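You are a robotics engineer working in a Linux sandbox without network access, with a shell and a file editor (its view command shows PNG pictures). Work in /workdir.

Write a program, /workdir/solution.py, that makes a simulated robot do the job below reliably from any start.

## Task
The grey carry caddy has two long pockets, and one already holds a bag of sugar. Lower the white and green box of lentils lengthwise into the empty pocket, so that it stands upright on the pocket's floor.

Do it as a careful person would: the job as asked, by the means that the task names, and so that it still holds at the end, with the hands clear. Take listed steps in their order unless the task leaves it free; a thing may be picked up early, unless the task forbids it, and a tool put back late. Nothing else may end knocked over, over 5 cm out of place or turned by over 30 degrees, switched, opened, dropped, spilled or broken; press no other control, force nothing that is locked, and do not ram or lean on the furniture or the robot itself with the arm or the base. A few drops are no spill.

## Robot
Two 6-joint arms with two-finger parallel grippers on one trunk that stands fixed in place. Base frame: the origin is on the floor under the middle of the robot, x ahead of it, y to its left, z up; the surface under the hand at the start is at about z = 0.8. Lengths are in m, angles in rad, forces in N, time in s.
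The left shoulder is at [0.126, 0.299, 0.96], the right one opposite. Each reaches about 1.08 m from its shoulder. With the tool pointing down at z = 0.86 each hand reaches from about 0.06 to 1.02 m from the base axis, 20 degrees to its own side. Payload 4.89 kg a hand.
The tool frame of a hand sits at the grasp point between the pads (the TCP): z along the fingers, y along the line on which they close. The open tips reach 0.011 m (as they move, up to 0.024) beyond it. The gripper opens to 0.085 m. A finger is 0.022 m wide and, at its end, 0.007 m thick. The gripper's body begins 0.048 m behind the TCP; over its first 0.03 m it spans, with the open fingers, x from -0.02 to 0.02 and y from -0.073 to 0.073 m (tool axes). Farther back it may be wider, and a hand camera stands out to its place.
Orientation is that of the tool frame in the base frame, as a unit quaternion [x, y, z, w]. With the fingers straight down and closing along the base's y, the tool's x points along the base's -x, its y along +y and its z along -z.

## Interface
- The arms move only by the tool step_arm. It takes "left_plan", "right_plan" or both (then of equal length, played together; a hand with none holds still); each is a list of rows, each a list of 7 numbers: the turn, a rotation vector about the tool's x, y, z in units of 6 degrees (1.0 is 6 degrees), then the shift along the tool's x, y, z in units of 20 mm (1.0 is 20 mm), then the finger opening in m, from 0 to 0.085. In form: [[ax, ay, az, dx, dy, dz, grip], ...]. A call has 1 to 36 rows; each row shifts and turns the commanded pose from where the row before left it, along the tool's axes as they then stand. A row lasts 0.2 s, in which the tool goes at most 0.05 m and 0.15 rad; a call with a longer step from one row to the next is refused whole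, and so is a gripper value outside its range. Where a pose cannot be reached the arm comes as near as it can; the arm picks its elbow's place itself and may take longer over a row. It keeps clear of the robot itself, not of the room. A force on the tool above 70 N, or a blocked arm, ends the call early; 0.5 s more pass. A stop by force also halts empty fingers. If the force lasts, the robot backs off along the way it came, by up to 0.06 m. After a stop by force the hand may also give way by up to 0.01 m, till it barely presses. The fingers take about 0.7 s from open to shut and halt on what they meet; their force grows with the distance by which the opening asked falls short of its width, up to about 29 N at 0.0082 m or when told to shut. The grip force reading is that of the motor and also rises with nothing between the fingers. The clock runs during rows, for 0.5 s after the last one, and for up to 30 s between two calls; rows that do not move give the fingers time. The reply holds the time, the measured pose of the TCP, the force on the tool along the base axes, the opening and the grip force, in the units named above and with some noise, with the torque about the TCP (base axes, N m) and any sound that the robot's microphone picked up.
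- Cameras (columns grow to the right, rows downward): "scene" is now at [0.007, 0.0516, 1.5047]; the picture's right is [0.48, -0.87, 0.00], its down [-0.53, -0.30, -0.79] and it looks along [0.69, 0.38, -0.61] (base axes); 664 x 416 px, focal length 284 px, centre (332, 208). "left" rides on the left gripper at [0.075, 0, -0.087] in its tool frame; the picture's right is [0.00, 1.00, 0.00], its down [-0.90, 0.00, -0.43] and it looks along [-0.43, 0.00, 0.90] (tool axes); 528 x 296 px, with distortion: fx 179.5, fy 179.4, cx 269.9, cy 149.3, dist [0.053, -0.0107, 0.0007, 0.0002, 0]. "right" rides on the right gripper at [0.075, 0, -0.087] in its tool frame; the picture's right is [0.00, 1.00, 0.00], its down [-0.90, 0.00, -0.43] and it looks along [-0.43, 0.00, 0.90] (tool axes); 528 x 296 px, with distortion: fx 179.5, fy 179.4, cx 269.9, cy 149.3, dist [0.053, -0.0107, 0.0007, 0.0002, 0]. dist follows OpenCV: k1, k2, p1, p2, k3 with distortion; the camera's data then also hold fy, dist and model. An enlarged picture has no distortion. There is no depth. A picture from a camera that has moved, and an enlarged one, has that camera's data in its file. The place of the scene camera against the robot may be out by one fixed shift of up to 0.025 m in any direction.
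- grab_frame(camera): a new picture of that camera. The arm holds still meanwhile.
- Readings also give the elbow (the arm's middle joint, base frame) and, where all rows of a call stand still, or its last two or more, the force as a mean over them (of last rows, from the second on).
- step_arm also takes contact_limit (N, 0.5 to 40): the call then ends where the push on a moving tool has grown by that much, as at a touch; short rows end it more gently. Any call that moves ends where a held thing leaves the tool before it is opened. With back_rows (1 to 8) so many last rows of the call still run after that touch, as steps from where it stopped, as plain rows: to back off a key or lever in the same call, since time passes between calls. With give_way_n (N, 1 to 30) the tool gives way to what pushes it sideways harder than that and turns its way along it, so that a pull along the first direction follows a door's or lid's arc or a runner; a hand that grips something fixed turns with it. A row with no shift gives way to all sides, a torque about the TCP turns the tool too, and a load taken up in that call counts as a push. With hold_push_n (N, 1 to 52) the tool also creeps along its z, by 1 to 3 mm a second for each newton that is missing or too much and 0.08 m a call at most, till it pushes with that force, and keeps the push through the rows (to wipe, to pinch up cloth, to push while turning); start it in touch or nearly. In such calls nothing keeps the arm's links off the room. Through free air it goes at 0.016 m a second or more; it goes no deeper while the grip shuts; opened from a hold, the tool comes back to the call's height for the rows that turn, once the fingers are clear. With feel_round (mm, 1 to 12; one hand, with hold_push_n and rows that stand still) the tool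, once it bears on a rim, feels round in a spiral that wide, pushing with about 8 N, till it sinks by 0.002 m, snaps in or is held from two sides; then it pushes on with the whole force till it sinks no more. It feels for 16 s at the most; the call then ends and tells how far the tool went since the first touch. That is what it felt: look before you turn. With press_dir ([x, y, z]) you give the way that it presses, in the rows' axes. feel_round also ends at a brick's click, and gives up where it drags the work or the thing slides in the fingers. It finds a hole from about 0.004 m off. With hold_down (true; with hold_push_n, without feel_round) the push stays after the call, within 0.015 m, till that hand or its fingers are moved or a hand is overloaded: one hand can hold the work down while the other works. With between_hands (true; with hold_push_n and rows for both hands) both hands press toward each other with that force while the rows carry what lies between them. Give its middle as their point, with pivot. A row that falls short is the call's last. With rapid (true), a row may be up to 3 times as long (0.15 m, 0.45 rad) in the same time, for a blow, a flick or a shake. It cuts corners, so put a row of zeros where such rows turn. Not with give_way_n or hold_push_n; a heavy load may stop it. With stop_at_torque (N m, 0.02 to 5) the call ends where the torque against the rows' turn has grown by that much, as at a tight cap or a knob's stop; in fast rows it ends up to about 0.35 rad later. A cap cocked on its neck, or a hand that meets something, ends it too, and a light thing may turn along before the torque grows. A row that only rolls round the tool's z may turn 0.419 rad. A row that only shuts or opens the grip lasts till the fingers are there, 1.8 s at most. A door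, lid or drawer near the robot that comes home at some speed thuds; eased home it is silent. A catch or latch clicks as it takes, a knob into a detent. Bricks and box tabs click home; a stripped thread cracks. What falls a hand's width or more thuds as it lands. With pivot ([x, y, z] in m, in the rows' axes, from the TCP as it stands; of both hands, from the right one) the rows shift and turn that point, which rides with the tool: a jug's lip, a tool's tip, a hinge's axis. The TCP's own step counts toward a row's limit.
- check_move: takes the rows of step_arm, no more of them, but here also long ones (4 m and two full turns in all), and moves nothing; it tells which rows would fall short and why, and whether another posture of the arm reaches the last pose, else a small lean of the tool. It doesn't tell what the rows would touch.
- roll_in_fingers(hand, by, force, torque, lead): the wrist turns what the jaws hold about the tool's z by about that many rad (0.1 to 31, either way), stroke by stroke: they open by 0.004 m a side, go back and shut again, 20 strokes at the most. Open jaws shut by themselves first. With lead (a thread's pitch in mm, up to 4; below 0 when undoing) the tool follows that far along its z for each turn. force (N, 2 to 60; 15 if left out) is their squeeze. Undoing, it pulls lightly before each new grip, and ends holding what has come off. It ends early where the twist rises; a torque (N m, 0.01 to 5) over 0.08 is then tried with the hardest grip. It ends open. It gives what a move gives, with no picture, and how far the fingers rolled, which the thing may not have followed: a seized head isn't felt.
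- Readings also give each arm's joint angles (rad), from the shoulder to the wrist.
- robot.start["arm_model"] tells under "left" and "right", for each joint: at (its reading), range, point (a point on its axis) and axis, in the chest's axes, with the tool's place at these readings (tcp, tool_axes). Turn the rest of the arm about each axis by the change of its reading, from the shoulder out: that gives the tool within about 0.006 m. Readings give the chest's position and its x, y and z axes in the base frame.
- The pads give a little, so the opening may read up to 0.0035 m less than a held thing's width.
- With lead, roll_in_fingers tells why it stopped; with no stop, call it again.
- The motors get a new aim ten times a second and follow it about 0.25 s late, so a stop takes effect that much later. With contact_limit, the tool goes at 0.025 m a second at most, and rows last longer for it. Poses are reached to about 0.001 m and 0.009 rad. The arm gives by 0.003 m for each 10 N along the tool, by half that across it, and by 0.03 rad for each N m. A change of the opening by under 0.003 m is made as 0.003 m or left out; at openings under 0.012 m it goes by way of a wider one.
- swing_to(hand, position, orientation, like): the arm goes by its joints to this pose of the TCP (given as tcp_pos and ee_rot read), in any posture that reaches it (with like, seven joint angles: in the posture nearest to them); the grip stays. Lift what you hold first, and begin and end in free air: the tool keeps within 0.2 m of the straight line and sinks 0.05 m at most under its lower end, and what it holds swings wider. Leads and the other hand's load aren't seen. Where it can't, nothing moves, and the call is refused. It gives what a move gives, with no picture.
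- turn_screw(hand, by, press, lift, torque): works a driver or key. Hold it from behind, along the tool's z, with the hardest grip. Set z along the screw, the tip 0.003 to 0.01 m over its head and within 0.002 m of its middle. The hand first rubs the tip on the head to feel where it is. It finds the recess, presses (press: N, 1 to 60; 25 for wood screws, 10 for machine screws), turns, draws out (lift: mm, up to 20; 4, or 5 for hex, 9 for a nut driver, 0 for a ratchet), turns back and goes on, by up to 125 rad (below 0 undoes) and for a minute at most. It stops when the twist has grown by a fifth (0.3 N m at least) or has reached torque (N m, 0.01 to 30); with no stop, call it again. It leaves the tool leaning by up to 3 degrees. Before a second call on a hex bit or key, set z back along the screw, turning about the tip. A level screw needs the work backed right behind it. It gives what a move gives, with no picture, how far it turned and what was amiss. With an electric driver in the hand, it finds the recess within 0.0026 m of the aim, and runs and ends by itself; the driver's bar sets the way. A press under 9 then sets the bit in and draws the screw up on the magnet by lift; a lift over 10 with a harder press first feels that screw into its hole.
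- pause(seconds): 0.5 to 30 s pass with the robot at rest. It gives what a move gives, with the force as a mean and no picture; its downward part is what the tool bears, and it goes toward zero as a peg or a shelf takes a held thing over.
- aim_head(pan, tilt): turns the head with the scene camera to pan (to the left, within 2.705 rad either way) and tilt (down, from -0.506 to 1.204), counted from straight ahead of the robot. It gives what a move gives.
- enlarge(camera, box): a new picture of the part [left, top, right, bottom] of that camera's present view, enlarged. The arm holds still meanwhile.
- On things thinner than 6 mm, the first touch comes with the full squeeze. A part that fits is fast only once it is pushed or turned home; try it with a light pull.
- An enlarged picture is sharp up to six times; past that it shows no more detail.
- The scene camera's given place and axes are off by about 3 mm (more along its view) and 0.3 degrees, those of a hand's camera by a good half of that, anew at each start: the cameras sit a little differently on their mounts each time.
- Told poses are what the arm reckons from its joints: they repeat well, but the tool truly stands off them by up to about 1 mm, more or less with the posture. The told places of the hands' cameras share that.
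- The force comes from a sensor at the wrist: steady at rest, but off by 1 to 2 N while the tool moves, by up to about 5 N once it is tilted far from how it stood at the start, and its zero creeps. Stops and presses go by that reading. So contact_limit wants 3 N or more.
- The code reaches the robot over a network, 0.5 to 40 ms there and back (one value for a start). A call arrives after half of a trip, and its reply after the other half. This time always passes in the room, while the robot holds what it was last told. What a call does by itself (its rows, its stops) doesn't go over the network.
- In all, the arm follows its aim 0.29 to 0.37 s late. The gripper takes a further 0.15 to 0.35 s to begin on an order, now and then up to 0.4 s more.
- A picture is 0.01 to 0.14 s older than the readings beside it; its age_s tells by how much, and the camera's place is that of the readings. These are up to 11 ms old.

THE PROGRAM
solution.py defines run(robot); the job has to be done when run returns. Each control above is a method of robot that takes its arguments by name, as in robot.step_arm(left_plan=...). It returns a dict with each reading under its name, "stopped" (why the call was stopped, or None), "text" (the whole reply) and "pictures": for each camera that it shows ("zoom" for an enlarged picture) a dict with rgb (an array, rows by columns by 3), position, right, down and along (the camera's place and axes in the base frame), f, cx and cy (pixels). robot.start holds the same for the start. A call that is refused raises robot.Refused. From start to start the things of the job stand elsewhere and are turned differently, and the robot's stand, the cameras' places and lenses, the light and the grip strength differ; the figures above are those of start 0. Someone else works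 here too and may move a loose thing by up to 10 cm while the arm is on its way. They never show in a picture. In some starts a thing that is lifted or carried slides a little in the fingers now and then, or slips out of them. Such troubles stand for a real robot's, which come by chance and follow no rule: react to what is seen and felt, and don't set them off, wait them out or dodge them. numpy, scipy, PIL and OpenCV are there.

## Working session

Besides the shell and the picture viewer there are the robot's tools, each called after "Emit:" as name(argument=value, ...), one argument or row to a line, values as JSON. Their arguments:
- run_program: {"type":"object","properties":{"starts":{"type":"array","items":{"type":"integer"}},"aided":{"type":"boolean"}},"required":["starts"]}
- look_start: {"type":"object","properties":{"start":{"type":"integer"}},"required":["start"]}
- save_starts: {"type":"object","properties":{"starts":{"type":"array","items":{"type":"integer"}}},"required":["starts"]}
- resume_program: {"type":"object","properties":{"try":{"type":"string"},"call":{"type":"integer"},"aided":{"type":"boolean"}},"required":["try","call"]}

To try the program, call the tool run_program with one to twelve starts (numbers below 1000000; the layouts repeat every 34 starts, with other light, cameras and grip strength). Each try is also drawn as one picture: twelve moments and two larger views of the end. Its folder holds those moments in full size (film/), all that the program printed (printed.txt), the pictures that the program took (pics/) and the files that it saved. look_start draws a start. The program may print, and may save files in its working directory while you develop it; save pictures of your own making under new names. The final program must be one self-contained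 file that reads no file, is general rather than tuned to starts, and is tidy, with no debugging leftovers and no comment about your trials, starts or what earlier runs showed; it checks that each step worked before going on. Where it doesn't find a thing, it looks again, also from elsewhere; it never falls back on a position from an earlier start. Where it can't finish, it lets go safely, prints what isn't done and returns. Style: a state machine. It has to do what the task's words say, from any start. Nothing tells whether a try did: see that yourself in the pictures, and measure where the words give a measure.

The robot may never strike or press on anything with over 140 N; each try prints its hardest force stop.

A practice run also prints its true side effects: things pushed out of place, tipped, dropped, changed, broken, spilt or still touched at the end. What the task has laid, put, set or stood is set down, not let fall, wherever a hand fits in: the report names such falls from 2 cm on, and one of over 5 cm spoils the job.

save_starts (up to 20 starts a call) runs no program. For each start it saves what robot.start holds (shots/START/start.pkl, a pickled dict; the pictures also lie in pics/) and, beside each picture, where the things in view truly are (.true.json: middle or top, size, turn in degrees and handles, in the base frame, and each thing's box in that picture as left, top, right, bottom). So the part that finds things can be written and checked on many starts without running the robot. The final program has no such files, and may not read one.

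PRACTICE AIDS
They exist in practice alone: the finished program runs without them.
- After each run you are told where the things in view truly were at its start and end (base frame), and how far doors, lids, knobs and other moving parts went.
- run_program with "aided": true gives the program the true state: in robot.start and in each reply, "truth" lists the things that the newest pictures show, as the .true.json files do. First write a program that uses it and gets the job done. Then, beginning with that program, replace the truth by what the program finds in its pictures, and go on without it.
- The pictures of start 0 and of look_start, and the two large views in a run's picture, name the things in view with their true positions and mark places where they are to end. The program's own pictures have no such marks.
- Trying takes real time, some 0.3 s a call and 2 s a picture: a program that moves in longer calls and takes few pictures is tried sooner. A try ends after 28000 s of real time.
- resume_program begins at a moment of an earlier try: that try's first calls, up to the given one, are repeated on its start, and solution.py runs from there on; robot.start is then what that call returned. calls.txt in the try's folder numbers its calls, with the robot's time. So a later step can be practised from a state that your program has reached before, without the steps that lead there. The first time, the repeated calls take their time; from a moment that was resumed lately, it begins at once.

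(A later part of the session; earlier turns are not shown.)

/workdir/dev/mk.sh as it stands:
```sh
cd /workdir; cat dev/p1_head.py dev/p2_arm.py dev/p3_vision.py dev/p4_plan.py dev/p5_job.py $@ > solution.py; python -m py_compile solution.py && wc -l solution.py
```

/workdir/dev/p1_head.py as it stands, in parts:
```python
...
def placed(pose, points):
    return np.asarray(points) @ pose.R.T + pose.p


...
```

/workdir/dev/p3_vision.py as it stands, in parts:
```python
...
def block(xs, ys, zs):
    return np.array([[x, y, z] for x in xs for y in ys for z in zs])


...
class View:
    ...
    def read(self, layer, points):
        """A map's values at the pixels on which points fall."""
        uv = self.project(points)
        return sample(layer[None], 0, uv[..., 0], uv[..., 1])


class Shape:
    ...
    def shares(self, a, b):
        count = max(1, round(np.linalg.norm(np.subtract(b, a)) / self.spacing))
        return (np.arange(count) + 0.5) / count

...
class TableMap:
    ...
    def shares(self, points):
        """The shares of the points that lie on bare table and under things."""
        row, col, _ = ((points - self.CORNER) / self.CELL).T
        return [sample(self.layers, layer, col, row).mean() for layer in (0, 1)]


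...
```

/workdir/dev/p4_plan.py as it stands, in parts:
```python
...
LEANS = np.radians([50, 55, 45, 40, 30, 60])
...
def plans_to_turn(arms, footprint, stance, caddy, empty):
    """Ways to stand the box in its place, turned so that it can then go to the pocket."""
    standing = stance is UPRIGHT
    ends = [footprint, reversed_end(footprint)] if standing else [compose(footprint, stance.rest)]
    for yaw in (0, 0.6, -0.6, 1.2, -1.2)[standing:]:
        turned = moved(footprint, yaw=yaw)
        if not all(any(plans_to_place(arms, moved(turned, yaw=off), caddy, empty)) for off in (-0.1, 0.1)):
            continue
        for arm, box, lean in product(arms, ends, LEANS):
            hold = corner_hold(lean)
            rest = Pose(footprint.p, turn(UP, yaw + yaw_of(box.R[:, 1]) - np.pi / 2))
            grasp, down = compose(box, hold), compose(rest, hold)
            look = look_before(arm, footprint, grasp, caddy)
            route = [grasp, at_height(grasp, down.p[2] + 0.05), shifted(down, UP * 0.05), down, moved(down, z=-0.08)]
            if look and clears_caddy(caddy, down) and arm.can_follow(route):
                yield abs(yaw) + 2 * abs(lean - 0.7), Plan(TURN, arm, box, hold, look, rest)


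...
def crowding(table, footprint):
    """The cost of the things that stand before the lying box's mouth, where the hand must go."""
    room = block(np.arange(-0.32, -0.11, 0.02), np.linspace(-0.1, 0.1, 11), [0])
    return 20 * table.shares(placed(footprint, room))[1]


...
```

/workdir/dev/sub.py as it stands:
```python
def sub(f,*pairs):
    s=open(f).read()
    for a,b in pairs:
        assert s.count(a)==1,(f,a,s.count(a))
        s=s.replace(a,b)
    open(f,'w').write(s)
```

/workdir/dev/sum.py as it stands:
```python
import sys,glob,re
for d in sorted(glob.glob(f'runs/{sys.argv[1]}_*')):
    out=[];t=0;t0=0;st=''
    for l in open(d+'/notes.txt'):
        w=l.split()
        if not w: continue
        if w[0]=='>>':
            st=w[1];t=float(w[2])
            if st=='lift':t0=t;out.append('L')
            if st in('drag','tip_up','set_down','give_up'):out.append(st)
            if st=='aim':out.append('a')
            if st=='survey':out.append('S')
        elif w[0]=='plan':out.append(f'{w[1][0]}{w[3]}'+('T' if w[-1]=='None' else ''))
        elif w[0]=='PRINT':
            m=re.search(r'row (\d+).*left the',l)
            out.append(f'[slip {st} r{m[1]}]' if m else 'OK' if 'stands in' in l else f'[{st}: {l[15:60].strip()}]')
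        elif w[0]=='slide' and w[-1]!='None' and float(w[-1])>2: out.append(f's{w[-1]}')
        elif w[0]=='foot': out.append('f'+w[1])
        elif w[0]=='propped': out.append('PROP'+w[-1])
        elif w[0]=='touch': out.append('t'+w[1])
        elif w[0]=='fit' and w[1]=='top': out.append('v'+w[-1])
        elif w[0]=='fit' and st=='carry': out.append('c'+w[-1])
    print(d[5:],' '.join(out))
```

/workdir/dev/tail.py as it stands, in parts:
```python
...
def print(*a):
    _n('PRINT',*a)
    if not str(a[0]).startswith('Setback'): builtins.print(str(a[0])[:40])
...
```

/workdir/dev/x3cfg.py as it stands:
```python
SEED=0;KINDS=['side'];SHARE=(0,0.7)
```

```bash
cd /workdir; cat > /tmp/e1.py <<'EOF'
import sys
sys.path.insert(0,'dev')
from sub import sub
sub('dev/p4_plan.py',
("        for arm, box, lean in product(arms, ends, LEANS):\n","        for arm, box, lean in product(arms, ends, np.radians([30, 40, 50, 60, 70, 80])):\n"),
('''    """The cost of the things that stand before the lying box's mouth, where the hand must go."""
    room = block(np.arange(-0.32, -0.11, 0.02), np.linspace(-0.1, 0.1, 11), [0])
    return 20 * table.shares(placed(footprint, room))[1]
''','''    """The cost of raising a lying box here: things before its mouth, or the table's edge near its foot."""
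    before = block(np.arange(-0.32, -0.11, 0.02), np.linspace(-0.1, 0.1, 11), [0])
    behind = block(np.arange(0.11, 0.16, 0.01), np.linspace(-0.07, 0.07, 8), [0])
    return 20 * (table.shares(placed(footprint, before))[1] + 1 - sum(table.shares(placed(footprint, behind))))
'''))
EOF
python /tmp/e1.py; python dev/t16.py 021_start0 021_start1 021_start3 021_start4 021_start6 021_start8 021_start12 025_start0; sh dev/mk.sh dev/tail.py dev/x3cfg.py dev/x3.py
```

```text
021_start0 1.04 [0.56 0.32 0.8 ] tip 6.502630320087903 drag (np.float64(6.67), array([0.51, 0.04, 0.8 ]), 3) 0.1
021_start1 1.18 [ 0.53 -0.2   0.8 ] tip None drag (np.float64(2.02), array([ 0.6, -0.2,  0.8]), 8) 0.2
021_start3 1.24 [ 0.64 -0.08  0.8 ] tip None drag (np.float64(2.12), array([ 0.6 , -0.23,  0.8 ]), 7) 0.1
021_start4 0.98 [ 0.66 -0.25  0.8 ] tip 6.121514012390673 drag (np.float64(6.69), array([ 0.54, -0.2 ,  0.8 ]), 4) 0.1
021_start6 1.1 [ 0.72 -0.12  0.8 ] tip None drag (np.float64(6.41), array([ 0.54, -0.2 ,  0.8 ]), 5) 0.1
1275 solution.pyTraceback (most recent call last):
  File "/workdir/dev/t16.py", line 14, in <module>
    caddy=search(CADDY,UPRIGHT,vs,(.3,-.9),(1.2,1)).pose;fit=search(BOX,ON_ITS_BACK,vs,(.22,-.8),(1.05,.9));fp=fit.pose
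          ~~~~~~^^^^^^^^^^^^^^^^^^^^^^^^^^^^^^^^^^^
  File "<string>", line 548, in search
  File "<string>", line 455, in scores
ValueError: zero-dimensional arrays cannot be concatenated
```

View /workdir/pics/a.png

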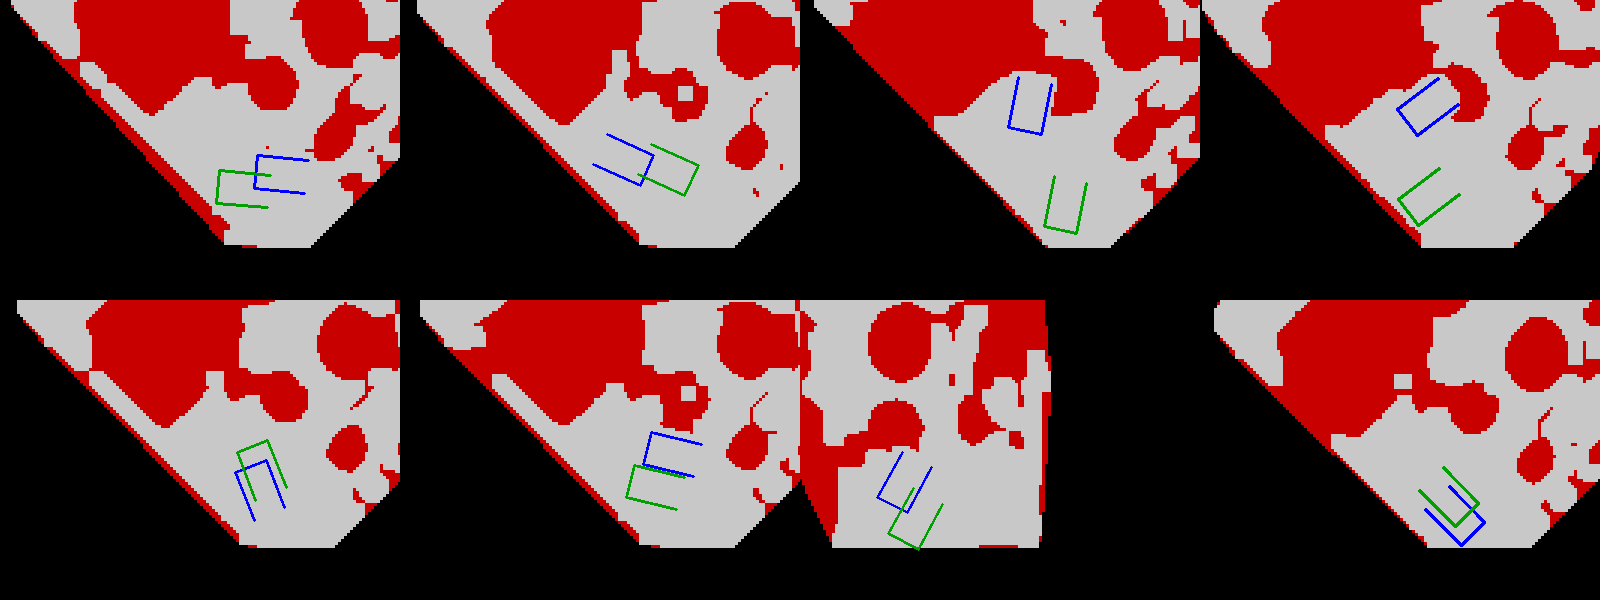

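```bash
cd /workdir; python dev/t16.py 021_start0 021_start1 021_start3 021_start4 021_start6 024_start12 025_start20 025_start0
```

```text
021_start0 1.04 [0.56 0.32 0.8 ] tip 6.502630320087903 drag (np.float64(6.67), array([0.51, 0.04, 0.8 ]), 3) 0.1
021_start1 1.18 [ 0.53 -0.2   0.8 ] tip None drag (np.float64(2.02), array([ 0.6, -0.2,  0.8]), 8) 0.2
021_start3 1.24 [ 0.64 -0.08  0.8 ] tip None drag (np.float64(2.12), array([ 0.6 , -0.23,  0.8 ]), 7) 0.1
021_start4 0.98 [ 0.66 -0.25  0.8 ] tip 6.121514012390673 drag (np.float64(6.69), array([ 0.54, -0.2 ,  0.8 ]), 4) 0.1
021_start6 1.1 [ 0.72 -0.12  0.8 ] tip None drag (np.float64(6.41), array([ 0.54, -0.2 ,  0.8 ]), 5) 0.1
024_start12 0.6 [ 0.81 -0.09  0.8 ] tip None drag (np.float64(5.84), array([ 0.53, -0.12,  0.8 ]), 3) 0.1
025_start20 1.14 [ 0.75 -0.08  0.8 ] tip None drag (np.float64(4.65), array([ 0.5 , -0.23,  0.8 ]), 5) 0.1
025_start0 0.72 [0.61 0.34 0.8 ] tip 8.891002748461407 drag (np.float64(6.35), array([0.5 , 0.18, 0.8 ]), 4) 0.1
```

View /workdir/pics/a.png

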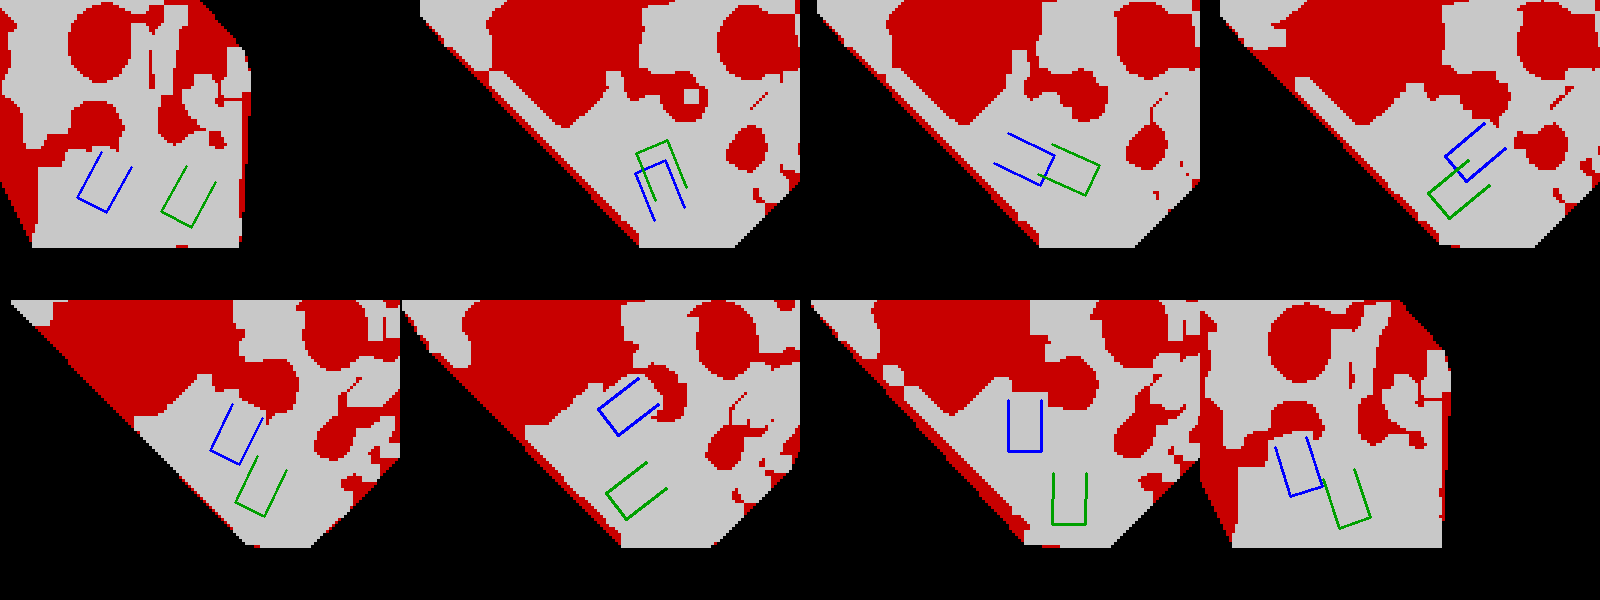

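```bash
cd /workdir; cat > /tmp/e1.py <<'EOF'
import sys
sys.path.insert(0,'dev')
from sub import sub
sub('dev/p4_plan.py',
("things before its mouth, or the table's edge near its foot.","things before its mouth, and lack of table behind its foot."),
("    return 20 * (table.shares(placed(footprint, before))[1] + 1 - sum(table.shares(placed(footprint, behind))))\n",
 "    return 20 * (table.shares(placed(footprint, before))[1] + 1 - table.shares(placed(footprint, behind))[0])\n"))
EOF
python /tmp/e1.py; sh dev/mk.sh dev/tail.py dev/x3cfg.py dev/x3.py
```

```text
1275 solution.py
```

Emit:
run_program(
  starts=[0,1,8,14],
  aided=true,
)

```text
start 0: the program ran to its end; ended at 228 s after 100 calls; force stops 0; side effects: none; picture: runs/026_start0/film.png
truly, at the start (base frame, m): lentils box middle [0.404, 0.346, 0.885], turned 99.0 degrees; bag of sugar middle [0.432, 0.7, 0.873], turned -90.0 degrees; carry caddy middle [0.49, 0.7, 0.905], turned -90.0 degrees; sponge middle [0.65, 0.47, 0.816]; cutlery drawer middle [0.561, 0.35, 0.685], slid to 0.0 (shut 0.0, open 0.33); trivet middle [0.735, 0.34, 0.809], turned -90.0 degrees; steel pan lid middle [0.76, 0.668, 0.817], turned -90.0 degrees; tumbler middle [0.68, -0.065, 0.846], turned -90.0 degrees
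truly, at the end (base frame, m): lentils box middle [0.562, 0.614, 0.889], turned 90.0 degrees; sponge middle [0.651, 0.47, 0.816]
truly, parts that move: cutlery drawer slides from 0 (shut) to 330 (open) mm: 0 at the start, 0 to 0 on the way, 0 at the end; small plate knob turns from 0 (shut) to -250 (open) degrees: -0 at the start, -0 to -0 on the way, -0 at the end; kitchen timer dial turns from 0 (shut) to 355 (open) degrees: 0 at the start, 0 to 0 on the way, 0 at the end
The box of lentils stands in the pocket.

start 1: the program ran to its end; ended at 142 s after 72 calls; force stops 0; side effects: none; picture: runs/026_start1/film.png
truly, at the start (base frame, m): lentils box middle [0.578, -0.189, 0.885], turned 36.0 degrees; cereal bowl middle [0.644, -0.459, 0.834], turned -135.0 degrees; tumbler middle [0.506, -0.527, 0.846], turned -135.0 degrees; trivet middle [0.831, -0.279, 0.809], turned -135.0 degrees; kitchen timer dial middle [0.594, -0.622, 0.848], turned to 0.0 degrees (shut 0.0, open 355.0); lid middle [0.764, -0.622, 0.859], turned -45.0 degrees; kitchen timer middle [0.594, -0.622, 0.817], turned -135.0 degrees; bag of sugar middle [0.871, 0.19, 0.873], turned -135.0 degrees; food box middle [0.764, -0.622, 0.83], turned -45.0 degrees; sponge middle [0.863, -0.127, 0.816]; cutlery drawer middle [0.715, -0.149, 0.685], slid to 0.0 (shut 0.0, open 0.33); carry caddy middle [0.912, 0.149, 0.905], turned -135.0 degrees; pasta bowl middle [0.976, -0.467, 0.822], turned -135.0 degrees
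truly, at the end (base frame, m): lentils box middle [0.903, 0.035, 0.889], turned 44.0 degrees; sponge middle [0.863, -0.127, 0.816]
truly, parts that move: kitchen timer dial turns from 0 (shut) to 355 (open) degrees: 0 at the start, 0 to 0 on the way, 0 at the end; cutlery drawer slides from 0 (shut) to 330 (open) mm: 0 at the start, 0 to 0 on the way, 0 at the end; small plate knob turns from 0 (shut) to -250 (open) degrees: -0 at the start, -0 to -0 on the way, -0 at the end
The box of lentils stands in the pocket.

start 8: the program ran to its end; ended at 213 s after 105 calls; force stops 0; side effects: none; picture: runs/026_start8/film.png
truly, at the start (base frame, m): lentils box middle [0.455, -0.081, 0.885], turned -42.0 degrees; bag of sugar middle [0.835, 0.225, 0.873], turned -135.0 degrees; carry caddy middle [0.877, 0.184, 0.905], turned -135.0 degrees; cereal bowl middle [0.608, -0.424, 0.834], turned -135.0 degrees; trivet middle [0.795, -0.244, 0.809], turned -135.0 degrees; tumbler middle [0.47, -0.491, 0.846], turned -135.0 degrees; sponge middle [0.827, -0.092, 0.816]; cutlery drawer middle [0.679, -0.114, 0.685], slid to 0.0 (shut 0.0, open 0.33)
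truly, at the end (base frame, m): lentils box middle [0.871, 0.07, 0.889], turned 44.0 degrees; caddy top [0.918, 0.142, 0.804], turned -135.0 degrees; sponge middle [0.827, -0.092, 0.816]
truly, parts that move: cutlery drawer slides from 0 (shut) to 330 (open) mm: 0 at the start, 0 to 0 on the way, 0 at the end; small plate knob turns from 0 (shut) to -250 (open) degrees: -0 at the start, -0 to -0 on the way, -0 at the end
The box of lentils stands in the pocket.

start 14: the program ran to its end; ended at 138 s after 69 calls; force stops 0; side effects: none; picture: runs/026_start14/film.png
truly, at the start (base frame, m): lentils box middle [0.479, -0.364, 0.885], turned -25.0 degrees; cereal bowl middle [0.644, -0.459, 0.834], turned -135.0 degrees; lid middle [0.764, -0.622, 0.859], turned -45.0 degrees; tumbler middle [0.506, -0.527, 0.846], turned -135.0 degrees; kitchen timer dial middle [0.594, -0.622, 0.848], turned to 0.0 degrees (shut 0.0, open 355.0); food box middle [0.764, -0.622, 0.83], turned -45.0 degrees; trivet middle [0.831, -0.279, 0.809], turned -135.0 degrees; kitchen timer middle [0.594, -0.622, 0.817], turned -135.0 degrees; pasta bowl middle [0.976, -0.467, 0.822], turned -135.0 degrees; serving spoon middle [0.877, -0.587, 0.811], turned -45.0 degrees; bag of sugar middle [0.871, 0.19, 0.873], turned -135.0 degrees; sponge middle [0.863, -0.127, 0.816]; spoon rest middle [0.732, -0.753, 0.814], turned -45.0 degrees; carry caddy middle [0.912, 0.149, 0.905], turned -135.0 degrees; cutlery drawer middle [0.715, -0.149, 0.685], slid to 0.0 (shut 0.0, open 0.33)
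truly, at the end (base frame, m): lentils box middle [0.898, 0.039, 0.889], turned 46.0 degrees; sponge middle [0.863, -0.127, 0.816]
truly, parts that move: kitchen timer dial turns from 0 (shut) to 355 (open) degrees: 0 at the start, 0 to 0 on the way, 0 at the end; cutlery drawer slides from 0 (shut) to 330 (open) mm: 0 at the start, 0 to 0 on the way, 0 at the end; small plate knob turns from 0 (shut) to -250 (open) degrees: -0 at the start, -0 to -0 on the way, -0 at the end
The box of lentils stands in the pocket.
```

```bash
cd /workdir; python dev/sum.py 026 | cut -c1-600; grep -h -A2 'FRESH' runs/026*/notes.txt | grep 'truth\|SETUP' | cut -c1-80
```

```text
026_start0 S l50 a [grasp: ----] S l90T a PROP8 drag [drag: the fingers did not find the box.] S l90T a drag S l40T a tip_up S l50 a L c0.39 t0.7 v0.46 OK
026_start1 S r50 a [grasp: ----] S r80T a L set_down t-1.7 r50 a L c0.37 t0.4 v0.43 OK
026_start14 S r30 a [grasp: ----] S r50T a L set_down t-3.0 r50 a L c0.35 t0.8 v0.34 OK
026_start8 S l50 a [grasp: ----] S l60T a L set_down t5.5 l50 a L [slip carry r5] S l50 a L [slip lift r6] S l50 a L c0.4 t0.5 v0.49 OK
   truth [0.604, 0.332, 0.837] 106.0 81 [0.8, 0.873] op 0.0852 F [0.4 1.  0.1] [
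   truth [0.7, -0.151, 0.857] -163.0 90 [0.8, 0.915] op 0.0852 F [-0.5  0.2 -0.1
   truth [0.617, -0.221, 0.857] -133.0 90 [0.8, 0.915] op 0.0852 F [-0.3  0.5  0
   truth [0.602, -0.009, 0.857] -146.0 90 [0.8, 0.915] op 0.0851 F [-0.1 -0.1 -0
```

```bash
cd /workdir; sh dev/mk.sh dev/tail.py
```

```text
1234 solution.py
```

Emit:
run_program(
  starts=[149,150,151,152,153,154,155,156,157,158,159,160],
)

```text
start 149: the program ran to its end; ended at 63 s after 31 calls; force stops 0; side effects: none; picture: runs/027_start149/film.png
truly, at the start (base frame, m): lentils box middle [0.572, -0.155, 0.885], turned 6.0 degrees; bag of sugar middle [0.835, 0.225, 0.873], turned -135.0 degrees; trivet middle [0.796, -0.244, 0.809], turned -135.0 degrees; carry caddy middle [0.877, 0.184, 0.905], turned -135.0 degrees; cereal bowl middle [0.608, -0.424, 0.834], turned -135.0 degrees; sponge middle [0.827, -0.092, 0.816]; cutlery drawer middle [0.679, -0.113, 0.685], slid to 0.0 (shut 0.0, open 0.33); tumbler middle [0.47, -0.491, 0.846], turned -135.0 degrees; lid middle [0.728, -0.587, 0.859], turned -45.0 degrees; kitchen timer dial middle [0.559, -0.587, 0.848], turned to 0.0 degrees (shut 0.0, open 355.0); pasta bowl middle [0.941, -0.431, 0.822], turned -135.0 degrees; food box middle [0.728, -0.587, 0.83], turned -45.0 degrees; kitchen timer middle [0.559, -0.587, 0.817], turned -135.0 degrees
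truly, at the end (base frame, m): lentils box middle [0.867, 0.071, 0.889], turned 44.0 degrees; sponge middle [0.827, -0.092, 0.816]
truly, parts that move: cutlery drawer slides from 0 (shut) to 330 (open) mm: 0 at the start, 0 to 0 on the way, 0 at the end; kitchen timer dial turns from 0 (shut) to 355 (open) degrees: 0 at the start, 0 to 0 on the way, 0 at the end; small plate knob turns from 0 (shut) to -250 (open) degrees: -0 at the start, -0 to -0 on the way, -0 at the end
The box of lentils stands in the pocket.

start 150: the program ran to its end; ended at 62 s after 31 calls; force stops 0; side effects: none; picture: runs/027_start150/film.png
truly, at the start (base frame, m): lentils box middle [0.479, -0.364, 0.885], turned -25.0 degrees; cereal bowl middle [0.643, -0.46, 0.834], turned -135.0 degrees; tumbler middle [0.506, -0.527, 0.846], turned -135.0 degrees; trivet middle [0.831, -0.279, 0.809], turned -135.0 degrees; kitchen timer dial middle [0.594, -0.622, 0.848], turned to 0.0 degrees (shut 0.0, open 355.0); kitchen timer middle [0.594, -0.622, 0.817], turned -135.0 degrees; cutlery drawer middle [0.715, -0.149, 0.685], slid to 0.0 (shut 0.0, open 0.33); bag of sugar middle [0.871, 0.19, 0.873], turned -135.0 degrees; sponge middle [0.863, -0.127, 0.816]; carry caddy middle [0.912, 0.148, 0.905], turned -135.0 degrees; lid middle [0.764, -0.622, 0.859], turned -45.0 degrees
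truly, at the end (base frame, m): lentils box middle [0.903, 0.038, 0.889], turned 44.0 degrees; sponge middle [0.863, -0.127, 0.816]
truly, parts that move: kitchen timer dial turns from 0 (shut) to 355 (open) degrees: 0 at the start, 0 to 0 on the way, 0 at the end; cutlery drawer slides from 0 (shut) to 330 (open) mm: 0 at the start, 0 to 0 on the way, 0 at the end; small plate knob turns from 0 (shut) to -250 (open) degrees: -0 at the start, -0 to -0 on the way, -0 at the end
The box of lentils stands in the pocket.

start 151: the program ran to its end; ended at 65 s after 30 calls; force stops 0; side effects: none; picture: runs/027_start151/film.png
truly, at the start (base frame, m): lentils box middle [0.394, 0.117, 0.885], turned 136.0 degrees; tumbler middle [0.68, -0.065, 0.846], turned -90.0 degrees; bag of sugar middle [0.432, 0.7, 0.873], turned -90.0 degrees; carry caddy middle [0.49, 0.7, 0.905], turned -90.0 degrees; cereal bowl middle [0.73, 0.08, 0.834], turned -90.0 degrees; sponge middle [0.65, 0.47, 0.816]; kitchen timer dial middle [0.81, -0.07, 0.848], turned to 0.0 degrees (shut 0.0, open 355.0)
truly, at the end (base frame, m): lentils box middle [0.562, 0.611, 0.889], turned -90.0 degrees; sponge middle [0.65, 0.47, 0.816]
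truly, parts that move: kitchen timer dial turns from 0 (shut) to 355 (open) degrees: 0 at the start, 0 to 0 on the way, 0 at the end; cutlery drawer slides from 0 (shut) to 330 (open) mm: 0 at the start, 0 to 0 on the way, 0 at the end; small plate knob turns from 0 (shut) to -250 (open) degrees: -0 at the start, -0 to -0 on the way, -0 at the end
The box of lentils stands in the pocket.

start 152: the program ran to its end; ended at 63 s after 30 calls; force stops 0; side effects: none; picture: runs/027_start152/film.png
truly, at the start (base frame, m): lentils box middle [0.607, -0.288, 0.885], turned 142.0 degrees; cereal bowl middle [0.644, -0.459, 0.834], turned -135.0 degrees; tumbler middle [0.506, -0.527, 0.846], turned -135.0 degrees; kitchen timer dial middle [0.594, -0.622, 0.848], turned to 0.0 degrees (shut 0.0, open 355.0); kitchen timer middle [0.594, -0.622, 0.817], turned -135.0 degrees; bag of sugar middle [0.871, 0.19, 0.873], turned -135.0 degrees; lid middle [0.764, -0.622, 0.859], turned -45.0 degrees; trivet middle [0.831, -0.279, 0.809], turned -135.0 degrees
truly, at the end (base frame, m): lentils box middle [0.902, 0.037, 0.889], turned -134.0 degrees; sponge middle [0.863, -0.127, 0.816]
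truly, parts that move: kitchen timer dial turns from 0 (shut) to 355 (open) degrees: 0 at the start, 0 to 0 on the way, 0 at the end; cutlery drawer slides from 0 (shut) to 330 (open) mm: 0 at the start, 0 to 0 on the way, 0 at the end; small plate knob turns from 0 (shut) to -250 (open) degrees: -0 at the start, -0 to -0 on the way, -0 at the end
The box of lentils stands in the pocket.

start 153: the program ran to its end; ended at 60 s after 31 calls; force stops 0; side effects: none; picture: runs/027_start153/film.png
truly, at the start (base frame, m): lentils box middle [0.663, -0.224, 0.885], turned 12.0 degrees; cereal bowl middle [0.643, -0.46, 0.834], turned -135.0 degrees; bag of sugar middle [0.871, 0.19, 0.873], turned -135.0 degrees; tumbler middle [0.506, -0.527, 0.846], turned -135.0 degrees; carry caddy middle [0.912, 0.148, 0.905], turned -135.0 degrees; trivet middle [0.831, -0.279, 0.809], turned -135.0 degrees; sponge middle [0.863, -0.127, 0.816]
truly, at the end (base frame, m): lentils box middle [0.897, 0.039, 0.889], turned 45.0 degrees; sponge middle [0.863, -0.127, 0.816]
truly, parts that move: cutlery drawer slides from 0 (shut) to 330 (open) mm: 0 at the start, 0 to 0 on the way, 0 at the end; kitchen timer dial turns from 0 (shut) to 355 (open) degrees: 0 at the start, 0 to 0 on the way, 0 at the end; small plate knob turns from 0 (shut) to -250 (open) degrees: -0 at the start, -0 to -0 on the way, -0 at the end
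The box of lentils stands in the pocket.

start 154: the program ran to its end; ended at 87 s after 35 calls; force stops 0; side effects: none; picture: runs/027_start154/film.png
truly, at the start (base frame, m): lentils box middle [0.41, -0.209, 0.885], turned -143.0 degrees; caddy top [0.918, 0.072, 0.804], turned -135.0 degrees; trivet middle [0.796, -0.315, 0.809], turned -135.0 degrees; cereal bowl middle [0.608, -0.495, 0.834], turned -135.0 degrees; sponge middle [0.827, -0.162, 0.816]; bag of sugar middle [0.835, 0.155, 0.873], turned -135.0 degrees; tumbler middle [0.47, -0.562, 0.846], turned -135.0 degrees; cutlery drawer middle [0.679, -0.184, 0.685], slid to 0.0 (shut 0.0, open 0.33); carry caddy middle [0.877, 0.113, 0.905], turned -135.0 degrees; lid middle [0.728, -0.657, 0.859], turned -45.0 degrees; kitchen timer dial middle [0.559, -0.658, 0.848], turned to 0.0 degrees (shut 0.0, open 355.0)
truly, at the end (base frame, m): lentils box middle [0.864, -0.001, 0.889], turned 45.0 degrees; sponge middle [0.827, -0.162, 0.816]
truly, parts that move: cutlery drawer slides from 0 (shut) to 330 (open) mm: 0 at the start, 0 to 0 on the way, 0 at the end; kitchen timer dial turns from 0 (shut) to 355 (open) degrees: 0 at the start, 0 to 0 on the way, 0 at the end; small plate knob turns from 0 (shut) to -250 (open) degrees: -0 at the start, -0 to -0 on the way, -0 at the end
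The box of lentils stands in the pocket.

start 155: the program ran to its end; ended at 63 s after 31 calls; force stops 0; side effects: none; picture: runs/027_start155/film.png
truly, at the start (base frame, m): lentils box middle [0.564, -0.26, 0.885], turned 126.0 degrees; cereal bowl middle [0.643, -0.46, 0.834], turned -135.0 degrees; tumbler middle [0.506, -0.527, 0.846], turned -135.0 degrees; bag of sugar middle [0.871, 0.19, 0.873], turned -135.0 degrees; carry caddy middle [0.912, 0.148, 0.905], turned -135.0 degrees; kitchen timer dial middle [0.594, -0.622, 0.848], turned to 0.0 degrees (shut 0.0, open 355.0); trivet middle [0.831, -0.279, 0.809], turned -135.0 degrees
truly, at the end (base frame, m): lentils box middle [0.897, 0.038, 0.889], turned -135.0 degrees; sponge middle [0.863, -0.127, 0.816]
truly, parts that move: kitchen timer dial turns from 0 (shut) to 355 (open) degrees: 0 at the start, 0 to 0 on the way, 0 at the end; cutlery drawer slides from 0 (shut) to 330 (open) mm: 0 at the start, 0 to 0 on the way, 0 at the end; small plate knob turns from 0 (shut) to -250 (open) degrees: -0 at the start, -0 to -0 on the way, -0 at the end
The box of lentils stands in the pocket.

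start 156: the program ran to its end; ended at 87 s after 43 calls; force stops 0; side effects: none; picture: runs/027_start156/film.png
truly, at the start (base frame, m): lentils box middle [0.593, -0.189, 0.885], turned 14.0 degrees; cereal bowl middle [0.679, -0.424, 0.834], turned -135.0 degrees; tumbler middle [0.541, -0.491, 0.846], turned -135.0 degrees; kitchen timer dial middle [0.629, -0.587, 0.848], turned to 0.0 degrees (shut 0.0, open 355.0); lid middle [0.799, -0.587, 0.859], turned -45.0 degrees; trivet middle [0.866, -0.244, 0.809], turned -135.0 degrees; kitchen timer middle [0.629, -0.587, 0.817], turned -135.0 degrees; food box middle [0.799, -0.587, 0.83], turned -45.0 degrees; bag of sugar middle [0.906, 0.225, 0.873], turned -135.0 degrees
truly, at the end (base frame, m): lentils box middle [0.937, 0.073, 0.889], turned 45.0 degrees; sponge middle [0.898, -0.092, 0.816]
truly, parts that move: kitchen timer dial turns from 0 (shut) to 355 (open) degrees: 0 at the start, 0 to 0 on the way, 0 at the end; cutlery drawer slides from 0 (shut) to 330 (open) mm: 0 at the start, 0 to 0 on the way, 0 at the end; small plate knob turns from 0 (shut) to -250 (open) degrees: -0 at the start, -0 to -0 on the way, -0 at the end
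The box of lentils stands in the pocket.

start 157: the program ran to its end; ended at 100 s after 54 calls; force stops 0; side effects: none; picture: runs/027_start157/film.png
truly, at the start (base frame, m): lentils box middle [0.616, -0.313, 0.885], turned 7.0 degrees; cereal bowl middle [0.679, -0.495, 0.834], turned -135.0 degrees; tumbler middle [0.541, -0.562, 0.846], turned -135.0 degrees; trivet middle [0.866, -0.314, 0.809], turned -135.0 degrees; kitchen timer dial middle [0.629, -0.657, 0.848], turned to 0.0 degrees (shut 0.0, open 355.0); kitchen timer middle [0.629, -0.657, 0.817], turned -135.0 degrees; bag of sugar middle [0.906, 0.155, 0.873], turned -135.0 degrees; sponge middle [0.898, -0.162, 0.816]; cutlery drawer middle [0.75, -0.184, 0.685], slid to 0.0 (shut 0.0, open 0.33); lid middle [0.799, -0.657, 0.859], turned -45.0 degrees; carry caddy middle [0.947, 0.113, 0.905], turned -135.0 degrees
truly, at the end (base frame, m): lentils box middle [0.927, -0.006, 0.889], turned 45.0 degrees; sponge middle [0.898, -0.162, 0.816]
truly, parts that move: kitchen timer dial turns from 0 (shut) to 355 (open) degrees: 0 at the start, 0 to 0 on the way, 0 at the end; cutlery drawer slides from 0 (shut) to 330 (open) mm: 0 at the start, 0 to 0 on the way, 0 at the end; small plate knob turns from 0 (shut) to -250 (open) degrees: -0 at the start, -0 to -0 on the way, -0 at the end
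The box of lentils stands in the pocket.

start 158: the program ran to its end; ended at 60 s after 31 calls; force stops 0; side effects: none; picture: runs/027_start158/film.png
truly, at the start (base frame, m): lentils box middle [0.533, -0.072, 0.885], turned -173.0 degrees; caddy top [0.918, 0.072, 0.804], turned -135.0 degrees; trivet middle [0.796, -0.315, 0.809], turned -135.0 degrees; cereal bowl middle [0.608, -0.495, 0.834], turned -135.0 degrees; bag of sugar middle [0.835, 0.155, 0.873], turned -135.0 degrees; sponge middle [0.827, -0.162, 0.816]; carry caddy middle [0.877, 0.113, 0.905], turned -135.0 degrees; tumbler middle [0.47, -0.562, 0.846], turned -135.0 degrees; lid middle [0.728, -0.657, 0.859], turned -45.0 degrees; cutlery drawer middle [0.679, -0.184, 0.685], slid to 0.0 (shut 0.0, open 0.33); pasta bowl middle [0.941, -0.502, 0.822], turned -135.0 degrees; kitchen timer dial middle [0.559, -0.658, 0.848], turned to 0.0 degrees (shut 0.0, open 355.0); food box middle [0.728, -0.657, 0.83], turned -45.0 degrees; kitchen timer middle [0.559, -0.658, 0.817], turned -135.0 degrees
truly, at the end (base frame, m): lentils box middle [0.866, -0.001, 0.889], turned -136.0 degrees; sponge middle [0.827, -0.162, 0.816]
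truly, parts that move: cutlery drawer slides from 0 (shut) to 330 (open) mm: 0 at the start, 0 to 0 on the way, 0 at the end; kitchen timer dial turns from 0 (shut) to 355 (open) degrees: 0 at the start, 0 to 0 on the way, 0 at the end; small plate knob turns from 0 (shut) to -250 (open) degrees: -0 at the start, -0 to -0 on the way, -0 at the end
The box of lentils stands in the pocket.

start 159: the program ran to its end; ended at 149 s after 64 calls; force stops 0; side effects: none; picture: runs/027_start159/film.png
truly, at the start (base frame, m): lentils box middle [0.444, -0.182, 0.824], turned -46.0 degrees; cereal bowl middle [0.608, -0.424, 0.834], turned -135.0 degrees; lid middle [0.728, -0.587, 0.859], turned -45.0 degrees; food box middle [0.728, -0.587, 0.83], turned -45.0 degrees; kitchen timer dial middle [0.559, -0.587, 0.848], turned to 0.0 degrees (shut 0.0, open 355.0); kitchen timer middle [0.559, -0.587, 0.817], turned -135.0 degrees; tumbler middle [0.47, -0.491, 0.846], turned -135.0 degrees; trivet middle [0.795, -0.244, 0.809], turned -135.0 degrees; pasta bowl middle [0.94, -0.431, 0.822], turned -135.0 degrees; serving spoon middle [0.841, -0.552, 0.811], turned -45.0 degrees; bag of sugar middle [0.835, 0.225, 0.873], turned -135.0 degrees; spoon rest middle [0.696, -0.718, 0.814], turned -45.0 degrees; carry caddy middle [0.877, 0.184, 0.905], turned -135.0 degrees; sponge middle [0.827, -0.092, 0.816]
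truly, at the end (base frame, m): lentils box middle [0.867, 0.073, 0.889], turned 45.0 degrees; sponge middle [0.827, -0.092, 0.816]
truly, parts that move: kitchen timer dial turns from 0 (shut) to 355 (open) degrees: 0 at the start, 0 to 0 on the way, 0 at the end; cutlery drawer slides from 0 (shut) to 330 (open) mm: 0 at the start, 0 to 0 on the way, 0 at the end; small plate knob turns from 0 (shut) to -250 (open) degrees: -0 at the start, -0 to -0 on the way, -0 at the end
The box of lentils stands in the pocket.

start 160: the program ran to its end; ended at 103 s after 51 calls; force stops 0; side effects: none; picture: runs/027_start160/film.png
truly, at the start (base frame, m): lentils box middle [0.668, -0.085, 0.885], turned -158.0 degrees; cereal bowl middle [0.679, -0.495, 0.834], turned -135.0 degrees; trivet middle [0.866, -0.315, 0.809], turned -135.0 degrees; cutlery drawer middle [0.75, -0.184, 0.685], slid to 0.0 (shut 0.0, open 0.33); sponge middle [0.898, -0.163, 0.816]; tumbler middle [0.541, -0.562, 0.846], turned -135.0 degrees; bag of sugar middle [0.906, 0.155, 0.873], turned -135.0 degrees
truly, at the end (base frame, m): lentils box middle [0.933, 0.0, 0.889], turned -135.0 degrees; sponge middle [0.898, -0.163, 0.816]
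truly, parts that move: cutlery drawer slides from 0 (shut) to 330 (open) mm: 0 at the start, 0 to 0 on the way, 0 at the end; small plate knob turns from 0 (shut) to -250 (open) degrees: -0 at the start, -0 to -0 on the way, -0 at the end
The box of lentils stands in the pocket.
```

```bash
cd /workdir; python dev/sum.py 027 | cut -c1-600
```

```text
027_start149 S l50 a L c0.4 t0.7 v0.47 OK
027_start150 S r30 a L c0.41 t-0.8 v0.37 OK
027_start151 S l30 a L s3.4 s2.6 c0.43 s3.4 t-0.8 v0.47 OK
027_start152 S r50 a L c0.41 t-0.2 v0.32 OK
027_start153 S r50 a L c0.4 s2.9 t0.6 v0.36 OK
027_start154 S l55 a L s3.2 c0.37 s3.4 t5.9 v0.37 OK
027_start155 S r50 a L c0.43 t0.4 v0.42 OK
027_start156 S r50 a L c0.42 s5.4 t15.9 s12.9 [lower: the box met something above the pocket's floo] s2.6 c0.41 s5.2 t0.5 v0.37 OK
027_start157 S r50 a L [lift: the box has slid out of its grasp.] set_down t45.7 r50 a L c0.38 s5.7 t11.9 s6.3 v0.31 OK
027_start158 S r50 a L c0.42 t0.6 v0.4 OK
027_start159 S l90T a drag S l40T a tip_up S l50 a L c0.41 t-0.6 v0.45 OK
027_start160 S r50 a L [slip lift r9] S r50 a L c0.4 s3.2 [lower: the box slipped from the fingers.] S r50 v0.38 OK
```

```bash
cd /workdir; grep -A14 '>> lower' runs/027_start160/notes.txt | cut -c1-200; grep -A22 '>> lower' runs/027_start156/notes.txt | cut -c1-200 | head -40; python - <<'EOF'
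import pickle
Ly=pickle.load(open('dev/layouts.pkl','rb'))
print([(s,b['centre'],b['tilt']) for s,(b,c,T) in Ly.items() if b['tilt']>5])
EOF
grep -A3 '>> choose' runs/027_start159/notes.txt | cut -c1-150
```

```text
>> lower 71.5 right op 0.0472
   slide [-1.1  0.   2.4] 3.2
   stopped stopped in row 4 (right hand): the held thing left the tool; the commanded pose is now the measured one
PRINT Setback: the box slipped from the fingers.
>> clear_hands 81.7 right op 0.0
>> survey 85.2 right op 0.0848
   fit box U (1.0046,0.0718,0.8000,-209.6) 0.04
   fit box B (0.6861,-0.5591,0.8000,-114.5) 0.28
   fit box S (0.9697,0.1415,0.8000,39.8) 0.16
>> choose 92.3 right op 0.0848
   plan right lean 50 (0.6162,-0.1032,0.8000,28.0) rest (0.6162,-0.1032,0.8000,28.0) caddy (0.9429,0.1106,0.8000,44.8)
>> verify 92.3 right op 0.0848
   fit caddy U (0.9442,0.1118,0.8000,44.6) 0.56
   fit top U (0.9318,-0.0007,0.8040,45.0) 0.38
PRINT The box of lentils stands in the pocket.
>> lower 39.9 right op 0.0472
   slide [ 2.7 -0.   1.8] 5.4
   stopped stopped in row 10 (right hand): the force on the tool changed by as much as was asked; the commanded pose now lies on the row's line, as far along as 
   stopped stopped in row 2 (right hand): the force on the tool changed by as much as was asked; the commanded pose now lies on the row's line, as far along as t
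   touch 15.9
   slide [ 6.8  0.  -1.6] 12.9
PRINT Setback: the box met something above the pocket's floor.
>> leave_caddy 55.2 right op 0.0472
>> carry 61.9 right op 0.0472
   slide [-0.7  0.   5. ] 2.6
   fit caddy U (0.9500,0.1838,0.8000,45.0) 0.41
>> lower 64.0 right op 0.0472
   slide [-2.7  0.   7.8] 5.2
   stopped stopped in row 11 (right hand): the force on the tool changed by as much as was asked; the commanded pose now lies on the row's line, as far along as 
   touch 0.5
>> let_go 78.0 right op 0.0472
>> verify 83.0 right op 0.0848
   fit caddy U (0.9490,0.1855,0.8000,45.0) 0.58
   fit top U (0.9412,0.0755,0.8040,45.4) 0.37
PRINT The box of lentils stands in the pocket.
[(23, [0.444, -0.182, 0.824], 90)]
>> choose 20.4 None
   plan left lean 90 (0.3887,-0.2418,0.8225,-90.0) rest (0.5143,-0.1635,0.8000,-136.4) caddy None
>> aim 20.4 left op 0.085
   fit box B (0.4480,-0.1821,0.8000,-135.9) 0.56
--
>> choose 53.8 left op 0.085
   plan left lean 40 (0.4396,-0.2278,0.8225,-90.0) rest (0.5031,-0.1713,0.8000,-228.3) caddy None
>> aim 53.8 left op 0.085
   fit box B (0.4994,-0.1713,0.8000,-137.9) 0.62
--
>> choose 98.8 left op 0.085
   plan left lean 50 (0.5017,-0.1708,0.8000,-47.0) rest (0.5017,-0.1708,0.8000,-47.0) caddy (0.8788,0.1862,0.8000,44.9)
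>> aim 98.8 left op 0.085
   fit box U (0.4969,-0.1690,0.8000,-229.7) 0.57
```

View /workdir/runs/027_start159/film.png

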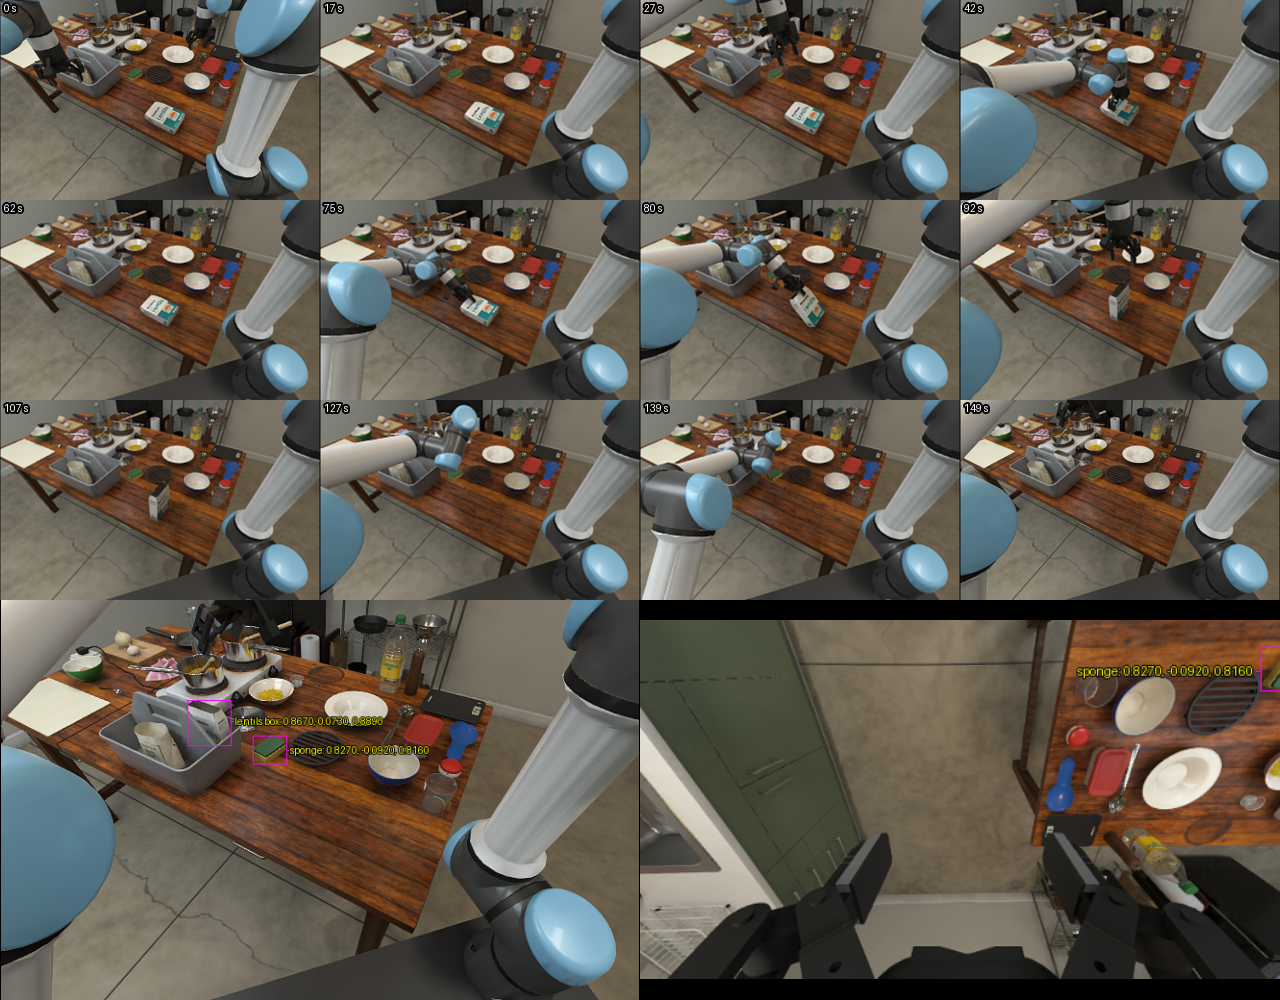

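```bash
cd /workdir; python - <<'EOF'
import glob,re,numpy as np
n=0
for f in sorted(glob.glob('runs/*/notes.txt')):
    t=open(f).read()
    c=[(float(a),float(b),float(s)) for a,b,s in re.findall(r'fit caddy U \(([-\d.]+),([-\d.]+),[^)]*\) ([\d.]+)',t)]
    if len(c)<2: continue
    n+=1
    c=np.array(c);d=np.linalg.norm(c[:,:2]-np.median(c[:,:2],0),axis=1)
    if d.max()>.015: print(f,c[d>.015].tolist(),np.median(c[:,:2],0))
    # box jumps between consecutive looks without a lift
    last=None;st=''
    for l in t.split('\n'):
        if l.startswith('>>'):
            st=l.split()[1]
            if st in('grasp','drag','tip_up'): last=None
        m=re.match(r'\s+fit box (\w) \(([-\d.]+),([-\d.]+),[^)]*\) ([\d.]+)',l)
        if m and float(m[4])>.42 and m[1]=='U':
            p=np.array([float(m[2]),float(m[3])])
            if last is not None and np.linalg.norm(p-last)>.02: print('   box jump',f,st,(p-last).round(3))
            last=p
    for m in re.findall(r'PRINT Setback: (the hand met.*|the fingers did not.*|the box is no longer.*)',t): print('   ',f,m)
print(n)
EOF
```

```text
runs/011_start14/notes.txt [[0.4318, 0.2407, 0.39], [0.4318, 0.239, 0.38], [0.4307, 0.2401, 0.38]] [0.9064 0.1474]
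runs/011_start15/notes.txt [[0.705, -0.2801, 0.49], [0.7664, -0.3697, 0.4], [0.8568, -0.3875, 0.3]] [0.4895 0.6979]
    runs/011_start15/notes.txt the box is no longer where it was.
runs/011_start4/notes.txt [[0.4318, 0.2425, 0.36]] [0.9092 0.1485]
    runs/016_start143/notes.txt the hand met something on its way to the box.
    runs/016_start143/notes.txt the hand met something on its way to the box.
    runs/016_start143/notes.txt the hand met something on its way to the box.
    runs/016_start143/notes.txt the hand met something on its way to the box.
    runs/016_start143/notes.txt the hand met something on its way to the box.
    runs/016_start143/notes.txt the hand met something on its way to the box.
    runs/019_start4/notes.txt the hand met something on its way to the box.
    runs/024_start6/notes.txt the hand met something on its way to the box.
    runs/026_start0/notes.txt the fingers did not find the box.
85
```

```bash
cd /workdir; sh dev/mk.sh; python -m pyflakes solution.py 2>&1 | head; awk 'length>118{print FILENAME": "FNR": "length": "$0}' dev/p*.py; python - <<'EOF'
import ast,re,collections
src=open('solution.py').read();t=ast.parse(src)
names=set()
for n in ast.walk(t):
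    if isinstance(n,(ast.FunctionDef,ast.ClassDef)): names.add(n.name)
    if isinstance(n,ast.Name) and isinstance(n.ctx,ast.Store): names.add(n.id)
    if isinstance(n,ast.Attribute) and isinstance(n.ctx,ast.Store): names.add(n.attr)
    if isinstance(n,ast.arg): names.add(n.arg)
    if isinstance(n,ast.alias): names.add(n.asname or n.name)
print([n for n in names if len(re.findall(r'\b'+re.escape(n)+r'\b',src))<2])
EOF
grep -n '#' solution.py | cut -c1-140
```

```text
1181 solution.py
python3.13: No module named pyflakes
dev/p3_vision.py: 234: 121: ON_ITS_BACK = Stance(Pose(np.array([BOX_TOP / 2, 0, BOX_Y]), np.array([[0, 0, -1.0], [-1, 0, 0], [0, 1, 0]])), 2 * np.pi)
dev/p3_vision.py: 235: 122: ON_ITS_SIDE = Stance(Pose(np.array([BOX_TOP / 2, 0, BOX_X]), np.array([[0, 0, -1.0], [0, -1, 0], [-1, 0, 0]])), 2 * np.pi)
dev/p4_plan.py: 62: 119:     looks = [leaning(facing, back, 0.34, lean) for back, lean in ((0.073, 0.3), (0.0, 0.0), (0.16, 0.6), (-0.04, 0.0))]
dev/p5_job.py: 150: 120:         view.cover(placed(compose(self.arm.pose, invert(self.hold)), block((-0.06, 0.06), (-0.027, 0.027), (0, 0.175))))
[]
20:# The box, from the middle of its foot: x along its width, y across, z up.
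25:# The caddy, from the middle of its foot: x along the pockets, y across, z up.
32:# The hand.
50:# ---------------------------------------------------------------- geometry
120:# -------------------------------------------------------------------- arms
273:# ------------------------------------------------------------------ vision
500:# A stance is a way to rest on a level surface: the thing's pose over the middle
501:# of its footprint, and the turn after which it looks the same again.
659:# ---------------------------------------------------------------- planning
666:# A plan takes the box to the pocket, or only turns, tips or drags it to make that possible.
667:# box: its pose, with x the way the hand leans. hold: the tool's pose on it. look: where the
668:# hand views it from. rest: where it may be left on the table. caddy: with x away from the hand.
824:# ----------------------------------------------------------------- the job
826:# Where the hands survey the table from: ahead, aside and their lean.
847:    # Looking and planning.
918:    # Taking the box.
963:    # Putting it into the pocket.
1006:    # Detours.
1064:    # Parts of several states.
```

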